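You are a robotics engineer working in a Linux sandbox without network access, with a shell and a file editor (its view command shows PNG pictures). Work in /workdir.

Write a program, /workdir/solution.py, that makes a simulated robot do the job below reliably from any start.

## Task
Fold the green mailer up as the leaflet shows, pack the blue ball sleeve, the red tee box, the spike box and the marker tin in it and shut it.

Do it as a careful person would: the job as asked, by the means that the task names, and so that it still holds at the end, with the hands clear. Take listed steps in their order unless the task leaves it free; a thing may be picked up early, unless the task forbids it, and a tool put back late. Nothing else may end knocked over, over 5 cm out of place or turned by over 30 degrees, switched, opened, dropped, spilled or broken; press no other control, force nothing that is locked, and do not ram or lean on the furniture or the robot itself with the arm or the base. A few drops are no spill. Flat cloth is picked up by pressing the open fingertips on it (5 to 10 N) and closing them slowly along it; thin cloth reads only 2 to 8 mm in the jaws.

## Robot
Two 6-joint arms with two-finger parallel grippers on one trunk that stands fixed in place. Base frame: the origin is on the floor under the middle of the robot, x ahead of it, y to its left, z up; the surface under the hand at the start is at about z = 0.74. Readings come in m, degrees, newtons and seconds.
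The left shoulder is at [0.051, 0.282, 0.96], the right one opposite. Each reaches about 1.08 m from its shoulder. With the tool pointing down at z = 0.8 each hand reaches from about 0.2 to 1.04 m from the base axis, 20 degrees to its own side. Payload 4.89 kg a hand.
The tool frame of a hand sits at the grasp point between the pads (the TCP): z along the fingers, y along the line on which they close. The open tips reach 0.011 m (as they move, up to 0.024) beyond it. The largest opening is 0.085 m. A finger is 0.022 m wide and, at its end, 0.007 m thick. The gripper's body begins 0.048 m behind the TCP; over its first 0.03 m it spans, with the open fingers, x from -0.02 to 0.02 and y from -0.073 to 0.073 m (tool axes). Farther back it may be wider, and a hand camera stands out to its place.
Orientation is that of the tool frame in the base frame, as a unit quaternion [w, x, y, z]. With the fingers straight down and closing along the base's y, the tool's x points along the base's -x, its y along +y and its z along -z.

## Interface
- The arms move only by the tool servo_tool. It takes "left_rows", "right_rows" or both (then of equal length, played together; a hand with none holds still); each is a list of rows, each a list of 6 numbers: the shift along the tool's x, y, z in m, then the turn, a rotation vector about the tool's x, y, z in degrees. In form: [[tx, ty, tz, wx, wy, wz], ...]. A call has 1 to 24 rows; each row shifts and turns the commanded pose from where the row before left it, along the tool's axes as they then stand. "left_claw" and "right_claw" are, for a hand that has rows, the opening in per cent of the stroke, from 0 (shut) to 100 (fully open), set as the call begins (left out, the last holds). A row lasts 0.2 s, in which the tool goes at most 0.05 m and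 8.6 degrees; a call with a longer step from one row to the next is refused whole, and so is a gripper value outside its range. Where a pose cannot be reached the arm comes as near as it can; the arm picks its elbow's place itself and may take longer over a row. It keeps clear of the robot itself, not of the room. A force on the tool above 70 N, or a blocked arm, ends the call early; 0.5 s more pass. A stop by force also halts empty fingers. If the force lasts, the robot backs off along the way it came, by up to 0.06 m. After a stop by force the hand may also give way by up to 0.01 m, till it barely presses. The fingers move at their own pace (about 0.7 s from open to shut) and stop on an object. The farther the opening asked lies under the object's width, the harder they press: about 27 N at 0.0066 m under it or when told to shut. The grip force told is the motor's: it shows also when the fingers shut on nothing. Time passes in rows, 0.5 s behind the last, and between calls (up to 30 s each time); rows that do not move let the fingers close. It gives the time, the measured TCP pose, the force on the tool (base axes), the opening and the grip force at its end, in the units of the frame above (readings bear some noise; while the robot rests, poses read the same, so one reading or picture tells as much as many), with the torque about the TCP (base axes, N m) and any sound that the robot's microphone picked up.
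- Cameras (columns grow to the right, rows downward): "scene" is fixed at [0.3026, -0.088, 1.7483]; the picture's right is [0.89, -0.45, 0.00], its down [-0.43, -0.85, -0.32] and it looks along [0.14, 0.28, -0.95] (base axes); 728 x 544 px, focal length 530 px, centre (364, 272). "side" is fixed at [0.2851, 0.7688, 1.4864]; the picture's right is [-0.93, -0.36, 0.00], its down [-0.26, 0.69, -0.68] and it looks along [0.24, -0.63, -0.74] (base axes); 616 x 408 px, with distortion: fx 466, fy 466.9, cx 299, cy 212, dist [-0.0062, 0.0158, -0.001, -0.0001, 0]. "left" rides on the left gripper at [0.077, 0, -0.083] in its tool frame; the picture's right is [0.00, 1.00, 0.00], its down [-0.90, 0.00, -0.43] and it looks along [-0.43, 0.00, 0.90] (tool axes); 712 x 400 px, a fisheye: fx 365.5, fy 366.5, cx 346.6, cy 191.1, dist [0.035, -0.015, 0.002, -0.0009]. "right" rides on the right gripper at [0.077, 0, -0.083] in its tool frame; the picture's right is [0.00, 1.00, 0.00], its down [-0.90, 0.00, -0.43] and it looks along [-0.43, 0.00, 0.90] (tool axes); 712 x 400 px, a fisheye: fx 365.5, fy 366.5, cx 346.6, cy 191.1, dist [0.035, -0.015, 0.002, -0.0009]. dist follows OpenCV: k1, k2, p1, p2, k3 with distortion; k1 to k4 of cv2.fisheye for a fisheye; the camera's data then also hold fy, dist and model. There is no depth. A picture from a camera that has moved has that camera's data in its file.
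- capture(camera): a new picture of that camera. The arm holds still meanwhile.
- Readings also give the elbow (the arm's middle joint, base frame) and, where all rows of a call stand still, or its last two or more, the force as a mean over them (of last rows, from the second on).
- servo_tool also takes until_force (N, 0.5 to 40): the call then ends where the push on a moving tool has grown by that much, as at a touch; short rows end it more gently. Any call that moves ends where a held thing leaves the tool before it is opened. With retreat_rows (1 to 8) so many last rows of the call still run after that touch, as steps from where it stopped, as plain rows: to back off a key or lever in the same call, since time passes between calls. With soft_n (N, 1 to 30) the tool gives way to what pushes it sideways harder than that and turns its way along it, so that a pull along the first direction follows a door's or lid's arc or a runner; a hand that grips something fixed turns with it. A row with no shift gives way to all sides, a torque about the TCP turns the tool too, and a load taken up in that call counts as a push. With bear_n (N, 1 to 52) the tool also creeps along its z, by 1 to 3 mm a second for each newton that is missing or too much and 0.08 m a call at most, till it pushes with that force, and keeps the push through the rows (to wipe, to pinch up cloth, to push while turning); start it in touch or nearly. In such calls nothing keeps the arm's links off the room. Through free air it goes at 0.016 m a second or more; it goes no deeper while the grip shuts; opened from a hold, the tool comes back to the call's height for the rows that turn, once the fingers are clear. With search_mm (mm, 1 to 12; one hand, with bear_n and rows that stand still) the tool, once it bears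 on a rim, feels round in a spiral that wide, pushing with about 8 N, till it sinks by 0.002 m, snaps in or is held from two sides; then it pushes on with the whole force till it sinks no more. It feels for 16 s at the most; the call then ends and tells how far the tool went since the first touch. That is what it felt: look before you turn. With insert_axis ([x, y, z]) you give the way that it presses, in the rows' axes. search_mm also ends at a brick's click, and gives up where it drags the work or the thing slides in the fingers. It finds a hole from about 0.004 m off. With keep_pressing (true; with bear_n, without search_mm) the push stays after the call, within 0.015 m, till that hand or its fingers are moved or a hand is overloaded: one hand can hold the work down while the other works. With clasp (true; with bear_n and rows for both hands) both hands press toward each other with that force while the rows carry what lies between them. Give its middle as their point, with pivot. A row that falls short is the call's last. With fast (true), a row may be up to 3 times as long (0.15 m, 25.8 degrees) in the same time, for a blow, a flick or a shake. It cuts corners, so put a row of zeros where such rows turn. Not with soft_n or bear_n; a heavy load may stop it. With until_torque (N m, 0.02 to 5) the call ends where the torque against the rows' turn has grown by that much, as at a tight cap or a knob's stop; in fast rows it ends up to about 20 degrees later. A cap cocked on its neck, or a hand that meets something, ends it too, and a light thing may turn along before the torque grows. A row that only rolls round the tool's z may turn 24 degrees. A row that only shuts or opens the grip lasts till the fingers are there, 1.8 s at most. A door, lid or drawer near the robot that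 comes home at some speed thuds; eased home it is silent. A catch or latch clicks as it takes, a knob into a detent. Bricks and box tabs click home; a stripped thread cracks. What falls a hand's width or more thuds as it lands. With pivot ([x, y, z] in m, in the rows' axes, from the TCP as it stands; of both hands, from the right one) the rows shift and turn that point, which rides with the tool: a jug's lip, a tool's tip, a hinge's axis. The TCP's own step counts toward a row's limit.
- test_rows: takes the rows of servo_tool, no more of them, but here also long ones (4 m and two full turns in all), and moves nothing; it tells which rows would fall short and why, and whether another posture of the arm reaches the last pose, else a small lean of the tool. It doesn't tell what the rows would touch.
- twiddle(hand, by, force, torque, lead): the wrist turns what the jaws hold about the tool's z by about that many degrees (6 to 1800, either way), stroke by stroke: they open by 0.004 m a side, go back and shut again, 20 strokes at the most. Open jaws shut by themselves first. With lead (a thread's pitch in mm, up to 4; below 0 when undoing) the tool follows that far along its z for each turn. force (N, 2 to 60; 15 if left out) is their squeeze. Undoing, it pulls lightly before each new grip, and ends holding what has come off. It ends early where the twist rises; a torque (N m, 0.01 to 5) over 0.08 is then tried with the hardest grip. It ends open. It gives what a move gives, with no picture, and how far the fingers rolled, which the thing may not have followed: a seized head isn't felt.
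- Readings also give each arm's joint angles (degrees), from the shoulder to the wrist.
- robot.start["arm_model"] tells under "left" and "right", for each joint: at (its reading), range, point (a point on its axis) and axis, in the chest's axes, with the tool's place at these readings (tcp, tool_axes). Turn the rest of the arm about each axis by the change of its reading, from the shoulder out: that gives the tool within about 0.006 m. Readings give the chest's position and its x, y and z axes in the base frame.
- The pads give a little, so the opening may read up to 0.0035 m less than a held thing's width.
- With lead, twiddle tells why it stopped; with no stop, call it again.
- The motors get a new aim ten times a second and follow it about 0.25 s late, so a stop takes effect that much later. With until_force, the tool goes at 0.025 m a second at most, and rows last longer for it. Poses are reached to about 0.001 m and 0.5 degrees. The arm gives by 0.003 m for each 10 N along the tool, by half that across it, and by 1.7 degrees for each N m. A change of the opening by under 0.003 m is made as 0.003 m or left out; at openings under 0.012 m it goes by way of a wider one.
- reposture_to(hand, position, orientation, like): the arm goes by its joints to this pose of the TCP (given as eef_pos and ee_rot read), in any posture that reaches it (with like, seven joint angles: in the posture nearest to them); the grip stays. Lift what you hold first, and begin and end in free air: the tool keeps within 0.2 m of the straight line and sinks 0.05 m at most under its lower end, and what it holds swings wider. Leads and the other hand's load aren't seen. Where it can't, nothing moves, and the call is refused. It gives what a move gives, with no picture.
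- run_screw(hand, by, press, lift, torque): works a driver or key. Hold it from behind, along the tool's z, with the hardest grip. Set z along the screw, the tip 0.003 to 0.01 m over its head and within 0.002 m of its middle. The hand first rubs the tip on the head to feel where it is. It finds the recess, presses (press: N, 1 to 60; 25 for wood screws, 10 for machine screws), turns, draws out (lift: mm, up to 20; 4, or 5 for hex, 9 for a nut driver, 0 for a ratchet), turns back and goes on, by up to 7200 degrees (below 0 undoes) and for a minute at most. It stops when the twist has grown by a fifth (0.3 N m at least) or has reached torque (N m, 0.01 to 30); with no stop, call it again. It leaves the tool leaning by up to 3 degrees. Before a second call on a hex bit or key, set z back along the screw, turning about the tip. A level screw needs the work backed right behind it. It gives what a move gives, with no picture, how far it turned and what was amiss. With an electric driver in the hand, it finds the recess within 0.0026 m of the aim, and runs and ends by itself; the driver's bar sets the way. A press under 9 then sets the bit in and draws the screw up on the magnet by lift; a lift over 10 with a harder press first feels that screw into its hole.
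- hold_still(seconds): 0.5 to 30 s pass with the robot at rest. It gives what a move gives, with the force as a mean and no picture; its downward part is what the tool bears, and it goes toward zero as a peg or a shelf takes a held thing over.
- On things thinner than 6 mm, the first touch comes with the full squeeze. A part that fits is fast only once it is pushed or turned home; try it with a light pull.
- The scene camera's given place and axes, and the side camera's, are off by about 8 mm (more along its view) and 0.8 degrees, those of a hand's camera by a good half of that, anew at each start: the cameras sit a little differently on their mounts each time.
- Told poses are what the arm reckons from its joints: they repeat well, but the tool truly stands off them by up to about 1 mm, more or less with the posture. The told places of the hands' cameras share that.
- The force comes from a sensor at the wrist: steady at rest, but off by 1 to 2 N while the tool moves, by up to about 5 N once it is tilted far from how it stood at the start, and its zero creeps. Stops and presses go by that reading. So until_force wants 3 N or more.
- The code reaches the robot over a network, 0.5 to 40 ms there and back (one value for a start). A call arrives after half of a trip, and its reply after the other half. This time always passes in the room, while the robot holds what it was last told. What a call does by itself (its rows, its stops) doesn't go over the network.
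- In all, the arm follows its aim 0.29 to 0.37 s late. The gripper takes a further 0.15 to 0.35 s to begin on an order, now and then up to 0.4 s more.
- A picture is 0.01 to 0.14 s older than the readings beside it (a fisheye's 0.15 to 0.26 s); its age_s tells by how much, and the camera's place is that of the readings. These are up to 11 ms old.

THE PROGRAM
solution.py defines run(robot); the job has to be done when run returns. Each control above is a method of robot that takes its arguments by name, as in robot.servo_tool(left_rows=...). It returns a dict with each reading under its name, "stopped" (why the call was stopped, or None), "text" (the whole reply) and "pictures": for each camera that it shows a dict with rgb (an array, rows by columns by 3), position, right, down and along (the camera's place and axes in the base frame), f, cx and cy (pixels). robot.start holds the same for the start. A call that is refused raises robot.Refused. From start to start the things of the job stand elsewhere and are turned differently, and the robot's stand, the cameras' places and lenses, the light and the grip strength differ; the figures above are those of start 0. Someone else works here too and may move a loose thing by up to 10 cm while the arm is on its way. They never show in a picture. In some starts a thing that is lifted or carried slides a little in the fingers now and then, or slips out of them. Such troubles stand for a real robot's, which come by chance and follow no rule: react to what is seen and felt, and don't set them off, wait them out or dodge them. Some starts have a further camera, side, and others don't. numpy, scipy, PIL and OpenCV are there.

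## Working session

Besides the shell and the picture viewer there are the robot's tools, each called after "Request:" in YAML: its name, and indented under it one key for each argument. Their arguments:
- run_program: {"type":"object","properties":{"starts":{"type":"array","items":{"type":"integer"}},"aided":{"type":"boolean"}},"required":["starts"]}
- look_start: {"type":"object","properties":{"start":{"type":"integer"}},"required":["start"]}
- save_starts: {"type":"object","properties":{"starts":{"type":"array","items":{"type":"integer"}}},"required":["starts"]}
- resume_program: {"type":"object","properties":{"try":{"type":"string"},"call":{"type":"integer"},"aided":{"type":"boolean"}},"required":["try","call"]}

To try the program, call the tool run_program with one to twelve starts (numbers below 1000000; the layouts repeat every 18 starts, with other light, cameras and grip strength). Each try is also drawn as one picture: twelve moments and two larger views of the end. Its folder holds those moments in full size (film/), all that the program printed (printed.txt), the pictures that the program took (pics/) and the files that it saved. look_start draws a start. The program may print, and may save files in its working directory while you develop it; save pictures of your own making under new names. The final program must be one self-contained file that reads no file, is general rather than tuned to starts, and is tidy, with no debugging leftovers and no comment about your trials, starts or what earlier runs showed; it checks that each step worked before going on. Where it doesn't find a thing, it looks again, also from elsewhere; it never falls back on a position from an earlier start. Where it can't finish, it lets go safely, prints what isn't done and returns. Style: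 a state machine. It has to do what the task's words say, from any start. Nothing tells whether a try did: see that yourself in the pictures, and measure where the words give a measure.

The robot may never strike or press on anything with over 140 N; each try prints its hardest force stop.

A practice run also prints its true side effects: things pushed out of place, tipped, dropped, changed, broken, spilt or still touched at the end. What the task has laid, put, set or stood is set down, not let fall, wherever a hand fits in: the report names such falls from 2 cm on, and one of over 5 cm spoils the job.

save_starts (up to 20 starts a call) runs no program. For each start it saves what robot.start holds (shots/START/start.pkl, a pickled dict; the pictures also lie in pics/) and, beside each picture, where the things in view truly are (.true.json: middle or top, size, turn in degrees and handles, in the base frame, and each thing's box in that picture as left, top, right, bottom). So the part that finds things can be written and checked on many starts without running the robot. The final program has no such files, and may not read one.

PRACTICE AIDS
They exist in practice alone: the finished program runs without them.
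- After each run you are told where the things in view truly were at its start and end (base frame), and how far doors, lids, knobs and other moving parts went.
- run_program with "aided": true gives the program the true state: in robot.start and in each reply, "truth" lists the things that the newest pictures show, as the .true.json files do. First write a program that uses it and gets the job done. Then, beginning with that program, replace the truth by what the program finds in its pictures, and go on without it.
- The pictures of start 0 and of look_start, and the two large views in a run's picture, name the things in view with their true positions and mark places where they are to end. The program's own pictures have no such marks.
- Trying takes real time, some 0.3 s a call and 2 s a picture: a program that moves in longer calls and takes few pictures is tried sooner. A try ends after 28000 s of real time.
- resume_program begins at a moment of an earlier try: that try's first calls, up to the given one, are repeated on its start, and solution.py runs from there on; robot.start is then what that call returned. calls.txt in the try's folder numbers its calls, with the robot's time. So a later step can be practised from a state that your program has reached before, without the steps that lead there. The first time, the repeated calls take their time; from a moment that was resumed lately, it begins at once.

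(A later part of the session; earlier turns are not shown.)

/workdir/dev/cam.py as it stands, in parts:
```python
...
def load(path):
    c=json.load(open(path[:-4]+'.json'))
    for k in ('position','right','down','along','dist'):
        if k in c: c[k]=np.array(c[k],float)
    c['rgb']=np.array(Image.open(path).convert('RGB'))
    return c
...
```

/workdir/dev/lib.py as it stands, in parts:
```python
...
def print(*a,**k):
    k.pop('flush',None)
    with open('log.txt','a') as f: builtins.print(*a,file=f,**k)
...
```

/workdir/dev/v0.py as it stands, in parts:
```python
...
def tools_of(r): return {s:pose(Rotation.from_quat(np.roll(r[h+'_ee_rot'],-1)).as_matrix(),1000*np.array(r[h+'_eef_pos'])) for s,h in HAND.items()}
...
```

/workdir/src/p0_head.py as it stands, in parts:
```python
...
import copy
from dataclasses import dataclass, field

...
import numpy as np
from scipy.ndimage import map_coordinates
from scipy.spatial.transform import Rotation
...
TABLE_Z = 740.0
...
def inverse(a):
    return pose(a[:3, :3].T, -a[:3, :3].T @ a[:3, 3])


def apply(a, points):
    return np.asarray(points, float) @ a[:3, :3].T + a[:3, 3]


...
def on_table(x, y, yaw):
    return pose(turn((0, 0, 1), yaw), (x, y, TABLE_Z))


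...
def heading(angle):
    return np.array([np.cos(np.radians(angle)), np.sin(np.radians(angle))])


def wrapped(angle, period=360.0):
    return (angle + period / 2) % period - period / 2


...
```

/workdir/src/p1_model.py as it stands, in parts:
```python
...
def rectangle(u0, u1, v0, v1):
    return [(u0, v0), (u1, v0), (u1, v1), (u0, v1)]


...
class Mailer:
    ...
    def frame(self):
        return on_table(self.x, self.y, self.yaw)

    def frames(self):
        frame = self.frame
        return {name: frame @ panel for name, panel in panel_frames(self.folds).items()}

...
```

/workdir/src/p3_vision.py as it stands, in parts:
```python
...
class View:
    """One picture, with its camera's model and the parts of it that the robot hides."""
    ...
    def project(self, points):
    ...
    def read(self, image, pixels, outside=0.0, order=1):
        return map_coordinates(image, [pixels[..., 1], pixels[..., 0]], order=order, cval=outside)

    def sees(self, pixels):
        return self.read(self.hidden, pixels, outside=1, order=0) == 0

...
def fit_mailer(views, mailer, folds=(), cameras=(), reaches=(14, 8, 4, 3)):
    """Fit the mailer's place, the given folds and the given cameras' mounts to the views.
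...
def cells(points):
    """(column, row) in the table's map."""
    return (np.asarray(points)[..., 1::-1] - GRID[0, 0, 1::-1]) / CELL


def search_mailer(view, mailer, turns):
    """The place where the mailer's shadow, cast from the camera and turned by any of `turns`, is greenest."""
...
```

View /workdir/v/top.png

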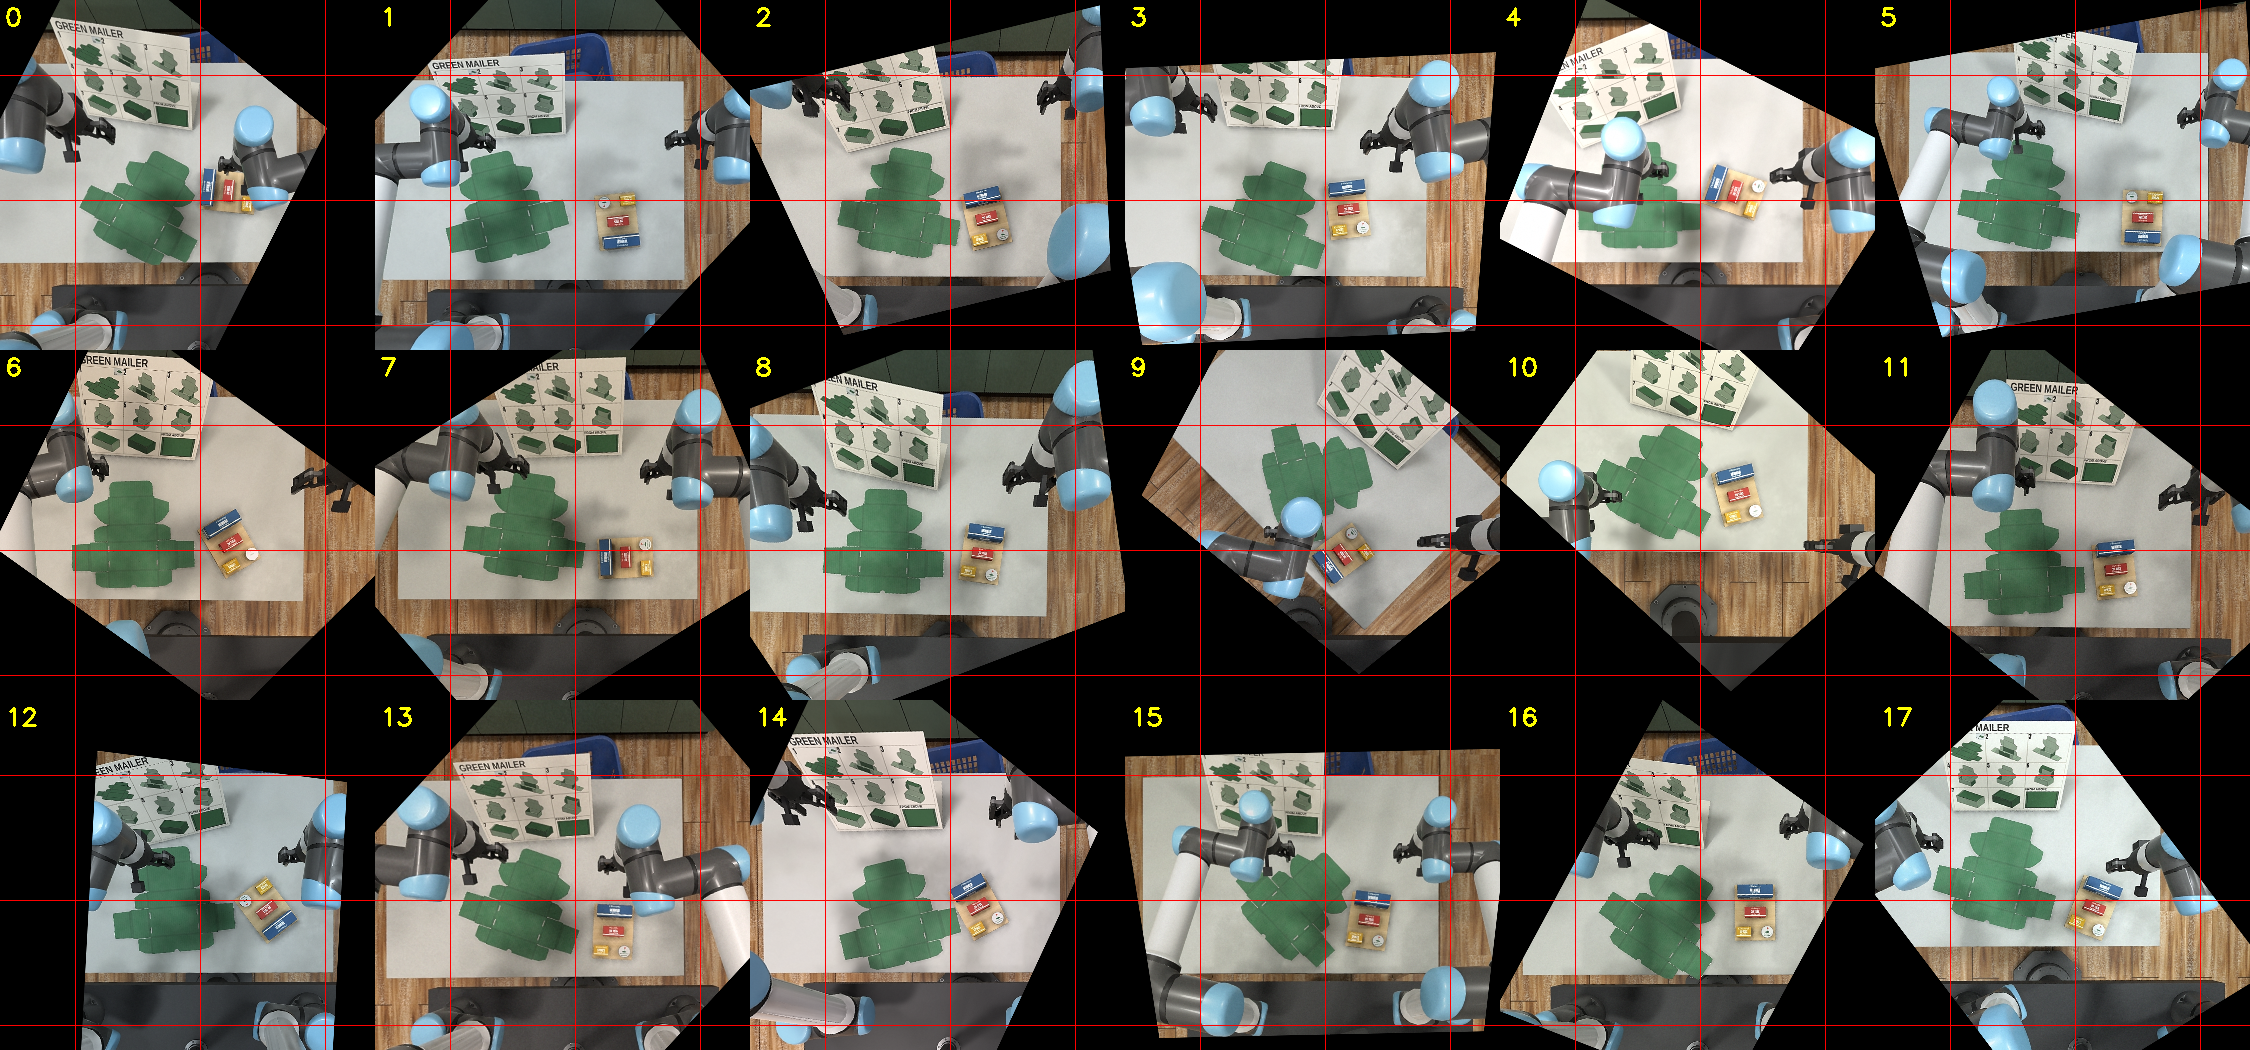

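View /workdir/start0/pics/000_scene.png

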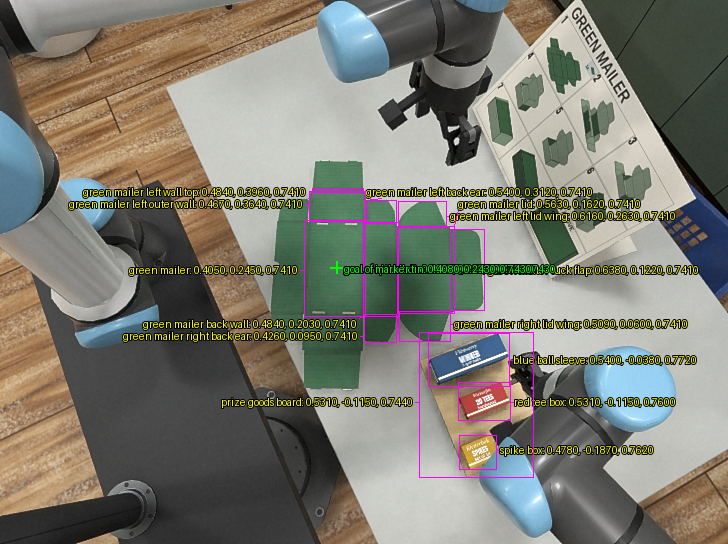

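```bash
cd /workdir; grep -h "out of reach" runs/*/log.txt | cut -c1-420 | awk '{sub(/.*\| /,""); print}' | sort | uniq | head -5; python3 - <<'E'
import json,glob
j=json.load(open(glob.glob('/workdir/shots/4/pics/*scene.true.json')[0]))
L=j if isinstance(j,list) else j.get('things')
for t in L:
    if 'mailer ' not in t['name']: print(t)
print([t for t in L if 'mailer ' in t['name']][0])
E
cat dev/v2.py; ls runs/048_start10 runs/048_start10/pics; head -20 runs/048_start10/calls.txt; grep -h -i "reach" runs/047_*/calls.txt | head -3
```

```text
-1 21 1 y2 t0 (l3) right hand out of reach, approached as far as the arm can: row 10 (row 10: the arm would meet the other arm; short by 0.007 m and 0.0 degrees)
-1 21 1 y2 t0 right hand out of reach, approached as far as the arm can: row 10 (row 10: the arm would meet the other arm; short by 0.007 m and 0.0 degrees)
-2 18 1 y2 t0 right hand out of reach, approached as far as the arm can: row 10 (row 10: the arm would meet the other arm; short by 0.005 m and 0.0 degrees)
-48 16 1 y4 t0 right hand out of reach, approached as far as the arm can: row 14 (row 14: the arm would meet the other arm; short by 0.003 m and 3.0 degrees)
0 0 1 y0 t0 left hand out of reach, approached as far as the arm can: row 17 (row 17: the arm would meet the other arm; short by 0.015 m and 7.0 degrees) right hand out of reach, approached as far as the arm can: row 17 (row 17: the arm would meet the other arm; short by 0.025 m and 1.0 degrees)
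{'name': 'green mailer', 'centre': [0.429, 0.252, 0.741], 'size': [0.201, 0.113, 0.003], 'yaw': -90.0, 'tilt': 0, 'foot_top_z': [0.74, 0.743], 'box': [237, 300, 342, 408]}
{'name': 'blue ball sleeve', 'centre': [0.549, -0.045, 0.772], 'size': [0.135, 0.046, 0.046], 'yaw': -19.0, 'tilt': 0, 'foot_top_z': [0.749, 0.795], 'box': [376, 178, 413, 259]}
{'name': 'red tee box', 'centre': [0.524, -0.119, 0.76], 'size': [0.082, 0.04, 0.022], 'yaw': -19.0, 'tilt': 0, 'foot_top_z': [0.749, 0.771], 'box': [421, 190, 451, 238]}
{'name': 'spike box', 'centre': [0.457, -0.178, 0.762], 'size': [0.056, 0.04, 0.026], 'yaw': -19.0, 'tilt': 0, 'foot_top_z': [0.749, 0.775], 'box': [467, 214, 496, 249]}
{'name': 'marker tin', 'centre': [0.543, -0.207, 0.759], 'size': [0.048, 0.048, 0.02], 'yaw': -19.0, 'tilt': 0, 'foot_top_z': [0.749, 0.769], 'box': [459, 170, 487, 198]}
{'name': 'prize goods board', 'centre': [0.524, -0.119, 0.744], 'size': [0.16, 0.22, 0.009], 'yaw': -19.0, 'tilt': 0, 'foot_top_z': [0.74, 0.749], 'box': [370, 166, 501, 267]}
{'name': 'green mailer inside', 'top': [0.433, 0.252, 0.743], 'size': [0.157, 0.086], 'yaw': -90.0}
exec(open('/workdir/dev/v0.py').read())
ims=[]
for st,i,c in ((15,2,'right'),(28,3,'right'),(9,0,'right'),(9,1,'right'),(9,3,'right'),(15,1,'right'),(15,3,'right'),(28,1,'right'),(28,0,'right'),(8,3,'right'),(15,0,'right'),(8,1,'scene')):
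    d=pickle.load(open('/workdir/runs/046_start%d/v%d_%s.pkl'%(st,i,c),'rb')); v=View(c,d['pic'],tools_of(d['r']),{})
    p=v.project(np.array(d['truth']['prize goods board']['centre'])*1000); 
    r=130 if c!='scene' else 65
    im=cv2.getRectSubPix(d['pic']['rgb'],(2*r,2*r),tuple(map(float,p))); 
    if 0<p[0]<712 and 30<p[1]<400: ims.append(cv2.resize(im,(390,390),interpolation=cv2.INTER_CUBIC))
for st in (0,4,6,12):
    s=pickle.load(open('/workdir/shots/%d/start.pkl'%st,'rb')); v=View('scene',s['pictures']['scene'],tools_of(s),{})
    t={x['name']:x for x in json.load(open('/workdir/shots/%d/pics/000_scene.true.json'%st))['things']}
    p=v.project(np.array(t['prize goods board']['centre'])*1000); ims.append(cv2.resize(cv2.getRectSubPix(s['pictures']['scene']['rgb'],(150,150),tuple(map(float,p))),(390,390),interpolation=cv2.INTER_CUBIC))
ims=ims[:8] if len(ims)>=8 else ims+[0*ims[0]]*(8-len(ims))
Image.fromarray(np.vstack([np.hstack(ims[:4]),np.hstack(ims[4:8])])).save('/workdir/v/a.png')
runs/048_start10:
calls.txt
film
film.png
log.txt
pics
printed.txt
solution.py

runs/048_start10/pics:
000_left.json
000_left.png
000_right.json
000_right.png
000_scene.json
000_scene.png
000_side.json
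000_side.png
005_scene.json
005_scene.png
024_scene.json
024_scene.png
034_scene.json
034_scene.png
039_scene.json
039_scene.png
052_scene.json
052_scene.png
053_side.json
053_side.png
1 4.5 s servo_tool
2 7.3 s servo_tool
3 8.5 s servo_tool
4 8.5 s capture
5 11.7 s servo_tool
6 12.8 s servo_tool
7 14.2 s servo_tool
8 15.4 s servo_tool
9 16.5 s servo_tool
10 17.7 s servo_tool
11 18.8 s servo_tool
12 19.6 s servo_tool
13 20.5 s servo_tool
14 21.3 s servo_tool
15 22.8 s servo_tool
16 24.0 s servo_tool
17 25.4 s servo_tool
18 27.7 s servo_tool
19 28.9 s servo_tool
20 29.0 s capture
```

```bash
cd /workdir; for f in $(grep -l "out of reach" runs/*/log.txt | head -8); do echo $f; grep -A3 -m1 "out of reach" $f | cut -c1-330; done
```

```text
runs/030_start58/log.txt
#87 edge t212 R [226.9  33.2  38.4] F[0.3 0.2 0.1] w0 F=97 lid=52 wL=33 eBL=90 eFL=-68 iR? | 3 -15 69 y-11 t42 (l32) right hand out of reach, approached as far as the arm can: row 1 (row 1: the arm would meet the robot's body; short by 0.004 m and 1.0 degrees)
   STOP 88 None
#88 edge+ t213 R [226.9  33.2  38.4] F[0.1 0.4 0.1] w0 iR? | 3 -15 69 y-11 t42 (l31) right hand out of reach, approached as far as the arm can: row 1 (row 1: the arm would meet the robot's body; short by 0.027 m and 3.0 degrees)
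   STOP 89 None
runs/032_start4/log.txt
#15 p2 t225 R [93.2 -0.1 77.4] F[0.1 0.1 0.8] w0 oR=70 tR=4 iR=34 | -48 16 1 y4 t0 right hand out of reach, approached as far as the arm can: row 14 (row 14: the arm would meet the other arm; short by 0.003 m and 3.0 degrees)
#16 deeper t226 R [93.1 -0.3 75.4] F[0.4 0.4 1.3] w0 | -48 16 1 y4 t0
#17 deeper t227 R [93.2 -0.  74.5] F[0.6 0.7 1.1] w0 | -48 16 1 y4 t0
#18 deeper t228 R [94.5  0.2 72.8] F[0.3 0.2 0.5] w0 | -51 16 1 y4 t0
runs/046_start15/log.txt
#25 lift t42 R [ 27.8 -89.2  52.5] F[ 0.2 -0.8  0.2] w0.0 g23 | -2 18 1 y2 t0 right hand out of reach, approached as far as the arm can: row 10 (row 10: the arm would meet the other arm; short by 0.005 m and 0.0 degrees)
#26 again t43 R [  27.8 -141.    60.7] F[-0.1  0.1  0.4] w0.0 g23 | -2 18 1 y2 t0
#28 edge t45 R [  27.6 -129.     0.3] F[-0.1 -0.5  0.1] w0.0 g23 | -2 18 1 y2 t0
#29 edge+ t46 R [  28.1 -125.1    0.3] F[-0.2 -0.4  0.3] w0.0 g22 | -2 18 1 y2 t0 (l3)
runs/046_start9/log.txt
#16 go t29 L [ 7.6 47.3 52.3] F[0.6 0.5 0. ] w29.9 g0 R [ 60.6  43.6 130.9] F[ 0.5 -0.4  0.2] w0.0 g30 | 0 0 2 y0 t0 right hand out of reach, approached as far as the arm can: row 12 (row 12: the arm would meet the other arm; short by 0.008 m and 2.0 degrees)
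   STOP 17 None
#18 press t34 L [11.5 43.1 41.8] F[0.9 0.1 0.2] w29.9 g0 | 0 0 2 y0 t0
   STOP 19 None
runs/047_start10/log.txt
#1 go t4 L [-4.6 82.2 88.6] F[-0.5 -0.7 -1.1] w0.0 g29 R [  35.3 -133.3   71. ] F[0.  0.4 0.5] w0.0 g20 | 0 0 1 y0 t0 left hand out of reach, approached as far as the arm can: row 17 (row 17: the arm would meet the other arm; short by 0.015 m and 7.0 degrees) right hand out of reach, approached as far as the arm can: row 17 (row
#1 ABORT t4 L [-4.6 82.2 88.6] F[-0.5 -0.7 -1.1] w0.0 g29 R [  35.3 -133.3   71. ] F[0.  0.4 0.5] w0.0 g20 | 0 0 1 y0 t0 left hand out of reach, approached as far as the arm can: row 17 (row 17: the arm would meet the other arm; short by 0.015 m and 7.0 degrees) right hand out of reach, approached as far as the arm can: row 17 (
runs/047_start16/log.txt
#6 ABORT t9 L [ -14.6 -140.9   47.9] F[0.6 0.3 0.1] w0.0 g34 R [-0.2 92.5  6.8] F[ 2.3 -1.2 14.3] w0.0 g35 | 0 0 2 y0 t0 left hand out of reach, approached as far as the arm can: row 1 (row 1: the arm would meet the robot's body; short by 0.015 m and 0.0 degrees)
runs/047_start3/log.txt
#10 free t16 R [  15.2 -114.   137.4] F[-0.8  0.8  0.7] w0.0 g17 | 1 1 2 y0 t0 (l15) right hand out of reach, approached as far as the arm can: row 3 (row 3: the arm would meet the other arm; short by 0.031 m and 0.0 degrees)
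#10 ABORT t16 L [-0.4 93.7  7. ] F[ 0.8 -1.1 14.9] w0.0 g21 R [  15.2 -114.   137.4] F[-0.8  0.8  0.7] w0.0 g17 | 1 1 2 y0 t0 right hand out of reach, approached as far as the arm can: row 3 (row 3: the arm would meet the other arm; short by 0.031 m and 0.0 degrees)
runs/047_start9/log.txt
#27 go t47 L [  6.1   2.9 119.8] F[ 1.  -0.1  0.1] w0.0 g30 R [  66.4 -107.   126.4] F[-0.3  0.1  0.9] w0.0 g21 | 0 0 2 y0 t0 left hand out of reach, approached as far as the arm can: row 13 (row 13: joint 3 at its end (1 is at the shoulder); short by 0.01 m and 5.0 degrees)
#27 ABORT t47 L [  6.1   2.9 119.8] F[ 1.  -0.1  0.1] w0.0 g30 R [  66.4 -107.   126.4] F[-0.3  0.1  0.9] w0.0 g21 | 0 0 2 y0 t0 left hand out of reach, approached as far as the arm can: row 13 (row 13: joint 3 at its end (1 is at the shoulder); short by 0.01 m and 5.0 degrees)
```

```bash
cd /workdir; cat > dev/v3.py <<'E'
exec(open('/workdir/dev/v0.py').read())
import itertools
for name in ('blue ball sleeve','red tee box','spike box','marker tin','prize goods board'):
    rows=[]
    for st in (8,9,15,28):
        for i in range(4):
            for c in ('right','scene'):
                d=pickle.load(open('/workdir/runs/046_start%d/v%d_%s.pkl'%(st,i,c),'rb')); v=View(c,d['pic'],tools_of(d['r']),{})
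                t=d['truth'].get(name)
                if not t: continue
                F=on_table(t['centre'][0]*1000,t['centre'][1]*1000,t['yaw']); s=np.array(t['size'])*1000
                P=np.array([(a*s[0]*.35,b*s[1]*.35,t['foot_top_z'][1]*1000-740) for a in np.linspace(-1,1,9) for b in np.linspace(-1,1,9)])
                px=v.project(apply(F,P))
                if v.sees(px).mean()<.95: continue
                col=np.array([v.read(v.rgb[...,k],px) for k in range(3)]).T
                rows.append(np.median(col,0))
    rows=np.array(rows); print(name,len(rows),rows.min(0),np.median(rows,0),rows.max(0))
E
python3 dev/v3.py; python3 dev/v2.py
```

```text
blue ball sleeve 16 [ 54.07  70.68 103.66] [ 76.67 109.67 154.15] [116.71 122.95 162.63]
red tee box 15 [140.29  64.48  58.26] [187.33 105.89  98.81] [211.81 163.23 139.  ]
spike box 16 [165.02 134.54  67.76] [204.11 171.6  114.09] [234.56 209.04 154.97]
marker tin 13 [159.04 163.07 150.69] [191.57 188.31 186.65] [242.49 241.84 246.5 ]
prize goods board 8 [140.21 117.47  96.92] [168.68 137.27 110.2 ] [187.45 157.48 132.15]
```

View /workdir/v/a.png

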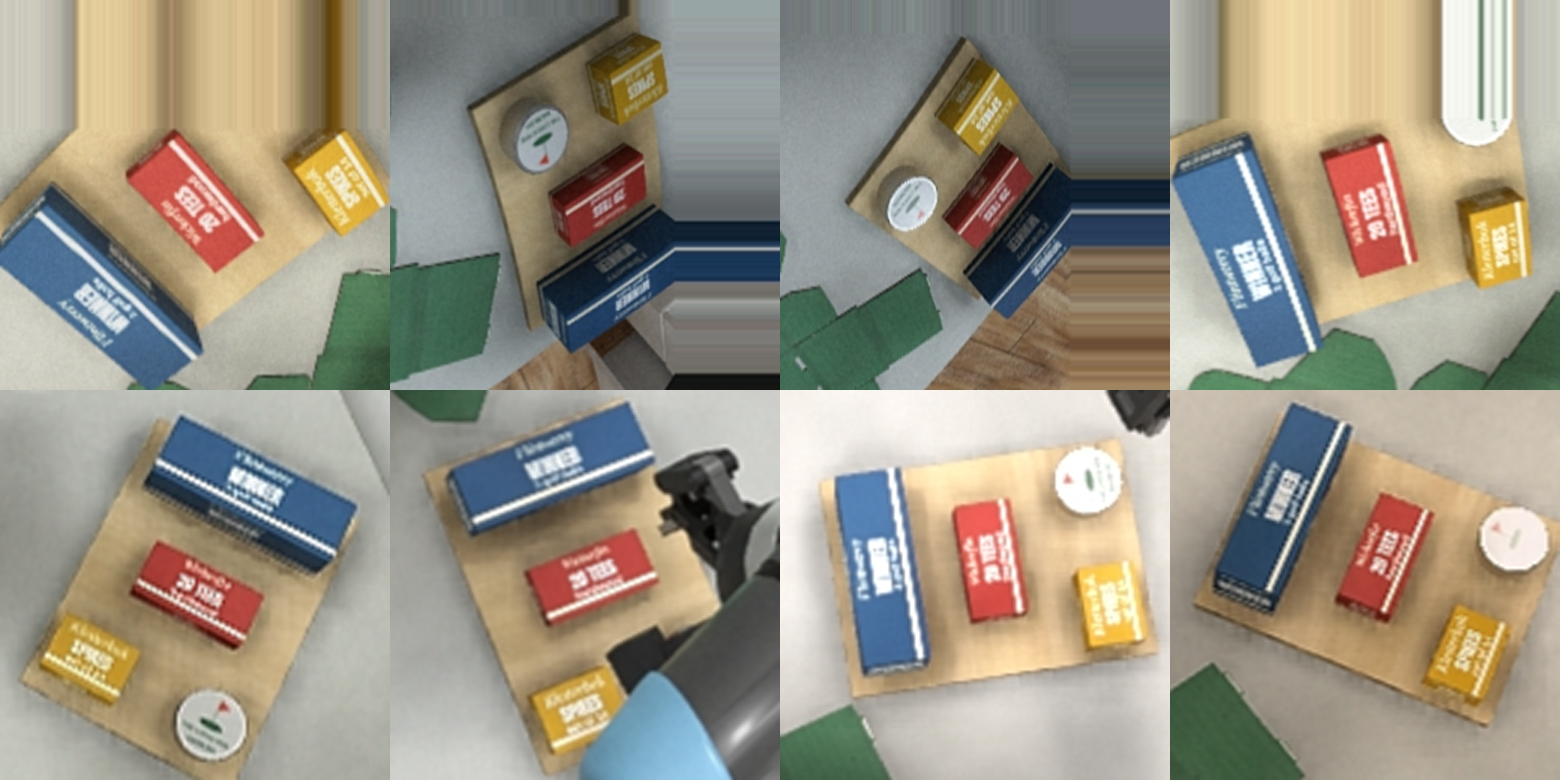

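```bash
cd /workdir; cat > src/p4_prizes.py <<'E'
# ------------------------------------------------------------------ finding the prizes

BOARD = 9.0


@dataclass(frozen=True)
class Prize:
    name: str
    length: float
    width: float
    height: float
    colour: str
    x: float = 0.0
    y: float = 0.0
    yaw: float = 0.0
    base: float = BOARD

    @property
    def is_round(self):
        return self.length == self.width

    def corners(self, level):
        """The outline at that height over the prize's foot, in the base frame."""
        if self.is_round:
            outline = [self.width / 2 * heading(angle) for angle in range(0, 360, 12)]
        else:
            outline = rectangle(-self.length / 2, self.length / 2, -self.width / 2, self.width / 2)
        return apply(on_table(self.x, self.y, self.yaw), [(u, v, self.base + level) for u, v in outline])


SLEEVE = Prize("ball sleeve", 135, 46, 46, "blue")
TEES = Prize("tee box", 82, 40, 22, "red")
SPIKES = Prize("spike box", 56, 40, 26, "yellow")
TIN = Prize("marker tin", 48, 48, 20, "white")


def likeness(rgb, colour):
    """From 0 to 1: how much each pixel has that colour, in light or in shade."""
    red, green, blue = cv2.split(rgb + 12)
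    measure = {"blue": lambda: np.minimum(1 - red / blue - 0.25, 1 - green / blue - 0.1),
               "red": lambda: 1 - np.maximum(green, blue) / red - 0.32,
               "yellow": lambda: np.minimum(1 - blue / green - 0.36, green / red - 0.55),
               "white": lambda: np.minimum(0.6 * (rgb.min(2) / (rgb.max(2) + 1) - 0.76), (green - 70) / 300)}[colour]()
    return np.clip(measure / 0.08, 0, 1)


def edge_field(image, faint):
    """Each pixel's edge direction as (cos, sin) of the doubled angle, fading out for faint edges."""
    image = cv2.GaussianBlur(image, (0, 0), 0.9)
    across, down = (np.atleast_3d(cv2.Sobel(image, cv2.CV_32F, *order)) / 8 for order in ((1, 0), (0, 1)))
    power = (across ** 2 + down ** 2).sum(2) + faint ** 2
    return (across ** 2 - down ** 2).sum(2) / power, 2 * (across * down).sum(2) / power


def plan_view(view, grid):
    """The picture as it falls on a level grid of points, and which of them the camera sees."""
    pixels = view.project(grid).astype(np.float32)
    return cv2.remap(view.rgb, pixels, None, cv2.INTER_LINEAR, borderMode=cv2.BORDER_REPLICATE), view.sees(pixels)


def match_prize(views, prize, span, cell, turns):
    """The likeliest place within `span` of the prize's present one, and how well the best view shows it there."""
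    half = round((np.hypot(prize.length, prize.width) / 2 + prize.height) / cell)
    offsets = cell * np.arange(-round(span / cell) - half, round(span / cell) + half + 1)
    top = TABLE_Z + prize.base + prize.height
    grid = np.stack(np.meshgrid(prize.x + offsets, prize.y + offsets, top, indexing="ij"), -1)[:, :, 0]

    def drawn(points):
        mask = np.zeros((2 * half + 1, 2 * half + 1), np.uint8)
        corners = (points[:, 1::-1] - (prize.y, prize.x)) / cell + half
        cv2.fillConvexPoly(mask, cv2.convexHull(np.round(corners * 16).astype(np.int32)), 255, cv2.LINE_AA, 4)
        return mask.astype(np.float32) / 255

    layers = []
    for view in views:
        rgb, sees = plan_view(view, grid)
        layers.append([(layer * sees).astype(np.float32)
                       for layer in (likeness(rgb, prize.colour) - 0.4, *edge_field(rgb, 4 * np.sqrt(cell)))])
    best = (-np.inf, prize, 0)
    for angle in [0] if prize.is_round else turns:
        turned = replace(prize, yaw=wrapped(prize.yaw + angle, 180))
        face, foot = turned.corners(prize.height), turned.corners(0)
        rim = edge_field(drawn(face), 0.2)
        scores = []
        for view, images in zip(views, layers):
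            eye = view.frame[:3, 3]
            body = drawn(np.vstack([face, eye + (foot - eye) * (top - eye[2]) / (foot[:, 2:] - eye[2])]))
            ring = cv2.dilate(body, np.ones((2 * round(5 / cell) + 1,) * 2)) - body
            templates = [body / body.sum() - ring / ring.sum(), *(part / np.hypot(*rim).sum() for part in rim)]
            scores.append(sum(cv2.matchTemplate(*pair, cv2.TM_CCORR) for pair in zip(images, templates)))
        total = sum(scores)
        index = np.unravel_index(total.argmax(), total.shape)
        if total[index] > best[0]:
            x, y, _ = grid[index[0] + half, index[1] + half]
            best = (total[index], replace(turned, x=x, y=y), max(score[index] for score in scores))
    return best


def find_prize(views, prize, span):
    """The prize where the views show it within `span` of its present place, or None."""
    _, rough, _ = match_prize(views, prize, span, 3.0, range(0, 180, 10))
    _, found, score = max((match_prize(views, replace(rough, base=base), 12, 1.0, range(-10, 11, 2))
                           for base in (BOARD, 0.0)), key=lambda match: match[0])
    return found, score


E
sed -i 's/from dataclasses import dataclass, field/from dataclasses import dataclass, field, replace/' src/p0_head.py
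sed -i 's/p\[0-3\]\*/p[0-4]*/' dev/v0.py
cat > dev/v4.py <<'E'
exec(open('/workdir/dev/v0.py').read())
NM={'blue ball sleeve':SLEEVE,'red tee box':TEES,'spike box':SPIKES,'marker tin':TIN}
for st in range(18):
    s=pickle.load(open('/workdir/shots/%d/start.pkl'%st,'rb')); v=View('scene',s['pictures']['scene'],tools_of(s),{})
    t={x['name']:x for x in json.load(open('/workdir/shots/%d/pics/000_scene.true.json'%st))['things']}
    o=[];t0=time.time()
    for n,p in NM.items():
        f,sc=find_prize([v],replace(p,x=600,y=0),500)
        if n in t:
            c=np.array(t[n]['centre'])*1000; yaw=t[n]['yaw']+(0 if t[n]['size'][0]>=t[n]['size'][1] else 90)
            o.append('%5.0f %4.0f %3.0f b%d s%.2f'%(f.x-c[0],f.y-c[1],0 if p.is_round else wrapped(f.yaw-yaw,180),f.base,sc))
        else: o.append('   hidden %.2f        '%sc)
    print(st,' |'.join(o),'%.1fs'%(time.time()-t0))
E
python3 dev/v4.py
```

```text
0     4    3   0 b0 s1.42 |    4    3   0 b0 s1.03 |  335  254   4 b9 s0.47 |   -2  231   0 b9 s0.65 0.6s
1   -17    1   0 b0 s1.44 |  -17    1   0 b0 s1.41 |  -17    1   0 b0 s1.30 |  -17    3   0 b0 s1.49 0.6s
2     0   -1   1 b0 s1.51 |   -2   -1   1 b0 s1.51 |   -3   -1   1 b0 s1.40 |   -3   -2   0 b0 s1.51 0.6s
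3     1   29  -2 b0 s1.46 |   -2   33   0 b9 s1.47 |   -1   31  -2 b0 s1.40 |   -2   31   0 b0 s1.54 0.6s
4     8  -12   1 b9 s1.38 |    9  -16   1 b0 s1.35 |    7  -18   1 b0 s1.15 |   10  -18   0 b0 s1.46 0.6s
5    -4    8   0 b0 s1.41 |   -4    8   0 b0 s1.49 |   -3    7   0 b0 s1.33 |   -4    9   0 b0 s1.45 0.6s
6     6  -18  -1 b9 s1.43 |    4  -18  -1 b9 s1.43 |    2  -17  -1 b9 s1.33 |    4  -23   0 b0 s1.47 0.5s
7     5    1   0 b0 s1.42 |    3    2   0 b9 s1.47 |    5    0   0 b0 s1.29 |    5    0   0 b0 s1.57 0.6s
8    -9   -3  -1 b0 s1.42 |   -9   -2  -1 b0 s1.42 |   -8    0  -1 b0 s1.30 |  -11    0   0 b0 s1.51 0.6s
9    -4    9   0 b0 s1.00 |   -4    9   0 b0 s1.44 |   -5    7   0 b0 s1.30 |   -6   10   0 b0 s1.28 0.5s
10    -4    6  -1 b0 s1.47 |   -5    6  -1 b0 s1.46 |   -6    7  -1 b0 s1.31 |   -6    6   0 b0 s1.52 0.5s
11    -5  -25  -1 b0 s1.44 |   -7  -24  -1 b0 s1.46 |   -7  -22  -1 b0 s1.37 |   -8  -24   0 b0 s1.44 0.5s
12    10    5   1 b0 s1.56 |   10    6   1 b0 s1.49 |   11    5  -1 b0 s1.38 |   11    5   0 b0 s1.61 0.5s
13   616  172  15 b9 s0.86 |   -5    4   1 b0 s1.35 |   -5    4  -1 b0 s1.07 |   -3    5   0 b0 s1.51 0.6s
14    12    0   0 b0 s1.46 |   11    0   0 b0 s1.45 |   11   -1   0 b0 s1.29 |   10   -1   0 b0 s1.55 0.6s
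15     9  -14   0 b0 s1.37 |    9  -14   0 b0 s1.31 |   10  -15   0 b0 s1.15 |    8  -14   0 b0 s1.56 0.6s
16     5    0   0 b0 s1.52 |    4    0   0 b0 s1.47 |    3    0   0 b0 s1.38 |    2   -1   0 b0 s1.64 0.6s
17    18   -4   1 b0 s1.37 |   17   -3  -1 b0 s1.40 |   16   -4  -1 b0 s1.36 |   17   -4   0 b0 s1.43 0.6s
```

```bash
cd /workdir; python3 - <<'E'
s=open('src/p4_prizes.py').read()
s=s.replace('''BOARD = 9.0


@dataclass(frozen=True)
class Prize:
    name''','''@dataclass(frozen=True)
class Thing:
    name''').replace("base: float = BOARD","base: float = 0.0").replace('Prize("','Thing("').replace("the prize's foot","the thing's foot")
s=s.replace('''TIN = Thing("marker tin", 48, 48, 20, "white")
''','''TIN = Thing("marker tin", 48, 48, 20, "white")
BOARD = Thing("board", 220, 160, 9, "tan")
''')
s=s.replace('''        return apply(on_table(self.x, self.y, self.yaw), [(u, v, self.base + level) for u, v in outline])
''','''        return apply(on_table(self.x, self.y, self.yaw), [(u, v, self.base + level) for u, v in outline])

    def resting_on(self, board):
        u, v, _ = apply(inverse(on_table(board.x, board.y, board.yaw)), (self.x, self.y, 0))
        return replace(self, base=board.height if abs(u) < board.length / 2 and abs(v) < board.width / 2 else 0.0)
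''')
s=s.replace('''               "white": lambda''','''               "tan": lambda: np.minimum(1 - blue / red - 0.14, 1.04 - green / red),
               "white": lambda''')
i=s.index('def find_prize')
s=s[:i].replace('match_prize','match_thing').replace('prize.','thing.').replace('(views, prize,','(views, thing,').replace("the prize's","the thing's").replace(', prize, 0)',', thing, 0)').replace('replace(prize,','replace(thing,')+'''def find_thing(views, thing, span, board=None):
    """The thing where the views show it within `span` of its present place, and how well they show it."""
    _, thing, _ = match_thing(views, thing, span, 3.0, range(0, 180, 10))
    thing = thing.resting_on(board) if board else thing
    return match_thing(views, thing, 12, 1.0, range(-10, 11, 2))[1:]


# ------------------------------------------------------------------ the table and what stands on it

def disc(diameter):
    return cv2.getStructuringElement(cv2.MORPH_ELLIPSE, (2 * round(diameter / CELL / 2) + 1,) * 2)


def charted(outlines):
    """The cells of the table's map under these convex outlines."""
    mask = np.zeros(GRID.shape[:2], np.uint8)
    for points in outlines:
        cv2.fillConvexPoly(mask, cv2.convexHull(np.round(cells(points)).astype(np.int32)), 1)
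    return mask


class Table:
    """How far points lie inside the table's edge, and how far from the things on it."""

    VOXEL = 2 * CELL

    def __init__(self, view, mailer, things):
        outlines = [apply(frame, EDGES[name][0]) for name, frame in mailer.frames().items()]
        for thing in things:
            face, foot = thing.corners(thing.height), thing.corners(0)
            outlines.append(np.vstack([face, foot]))
        eye = view.frame[:3, 3]
        known = charted(eye + (points - eye) * (TABLE_Z - eye[2]) / (points[:, 2:] - eye[2]) for points in outlines)
        rgb, sees = plan_view(view, GRID)
        light = rgb.mean(2)
        plain = (rgb.min(2) > 0.8 * rgb.max(2)) & (light > 80)
        plain &= cv2.morphologyEx(light, cv2.MORPH_BLACKHAT, disc(24)) < 0.09 * light
        bare = cv2.morphologyEx((plain & sees) | cv2.dilate(known, disc(24)), cv2.MORPH_OPEN, disc(48))
        _, labels = cv2.connectedComponents(bare)
        bare = labels == labels[tuple(np.round(cells((mailer.x, mailer.y))).astype(int)[::-1])]
        top = charted([GRID[bare]])
        self.inside = CELL * (distance_transform_edt(top) - distance_transform_edt(1 - top))

        behind = apply(inverse(mailer.frame), GRID)[..., 1] > 200
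        tall = sees & ~bare & (likeness(rgb, "tan") < 0.5) & (behind | (top > 0))
        tall = cv2.morphologyEx(tall.astype(np.uint8), cv2.MORPH_OPEN, disc(24))
        distance = np.linalg.norm(GRID[..., :2] - (mailer.x, mailer.y), axis=-1)
        heights = tall * (10 + 2 * (distance - distance[tall > 0].min(initial=1e4)))
        for thing in things:
            heights = np.maximum(heights, charted([thing.corners(0)]) * (thing.base + thing.height))
        self.heights = heights
        solid = heights[::2, ::2, None] > np.arange(0, 400, self.VOXEL)
        self.room = distance_transform_edt(~np.pad(solid, ((0, 0), (0, 0), (0, 12))), self.VOXEL)

    def support(self, points):
        return map_coordinates(self.inside, np.moveaxis(cells(points)[..., ::-1], -1, 0), order=1, mode="nearest")

    def clearance(self, points):
        index = np.moveaxis((points - GRID[0, 0]) / self.VOXEL, -1, 0)
        return map_coordinates(self.room, index, order=1, mode="nearest")


'''
open('src/p4_prizes.py','w').write(s)
E
sed -i 's/from scipy.ndimage import map_coordinates/from scipy.ndimage import distance_transform_edt, map_coordinates/' src/p0_head.py
cat > dev/v5.py <<'E'
exec(open('/workdir/dev/v0.py').read())
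ims=[]
for st in range(18):
    s=pickle.load(open('/workdir/shots/%d/start.pkl'%st,'rb')); v=View('scene',s['pictures']['scene'],tools_of(s),{})
    m=search_mailer(v,Mailer(0,0,0),range(0,360,10)); m,seen,_=fit_mailer([v],m)
    P=[find_thing([v],replace(p,x=600,y=0),500) for p in (SLEEVE,TEES,SPIKES,TIN)]; P=[p for p,sc in P if sc>.95]
    b,sc=find_thing([v],replace(BOARD,x=np.median([p.x for p in P]),y=np.median([p.y for p in P])),120)
    P=[p.resting_on(b) for p in P]; t0=time.time()
    T=Table(v,m,P+[b]); print(st,'%.2f'%seen,'%.2f'%sc,[p.base for p in P],'%.1f'%(time.time()-t0))
    im=np.clip(plan_view(v,GRID)[0],0,255).astype(np.uint8); im[~plan_view(v,GRID)[1]]//=4
    h=T.heights; im[h>0]=(im[h>0]*.5+np.c_[np.full((h>0).sum(),127),np.clip(h[h>0]/3,0,127),0*h[h>0]]).astype(np.uint8)
    im[abs(T.inside)<5]=(0,0,255); ims.append(im[::-1,::-1][20:,40:400])
Image.fromarray(np.vstack([np.hstack(ims[i:i+6]) for i in (0,6,12)])).save('/workdir/v/a.png')
E
python3 dev/v5.py
```

```text
0 0.99 0.73 [9, 9] 0.2
1 0.97 1.31 [9, 9, 9, 9] 0.2
2 0.99 1.27 [9, 9, 9, 9] 0.2
3 0.71 1.37 [9, 9, 9, 9] 0.2
4 0.86 1.12 [9, 9, 9, 9] 0.1
5 0.99 1.30 [9, 9, 9, 9] 0.2
6 0.58 1.24 [9, 9, 9, 9] 0.1
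7 0.99 1.32 [9, 9, 9, 9] 0.2
8 0.99 1.18 [9, 9, 9, 9] 0.2
9 0.98 1.06 [9, 9, 9, 9] 0.2
10 0.96 1.36 [9, 9, 9, 9] 0.2
11 0.99 1.28 [9, 9, 9, 9] 0.2
12 0.97 1.33 [9, 9, 9, 9] 0.2
13 0.99 1.08 [9, 9, 9] 0.2
14 0.99 1.29 [9, 9, 9, 9] 0.2
15 0.99 1.30 [9, 9, 9, 9] 0.2
16 0.97 1.38 [9, 9, 9, 9] 0.1
17 0.96 1.24 [9, 9, 9, 9] 0.2
```

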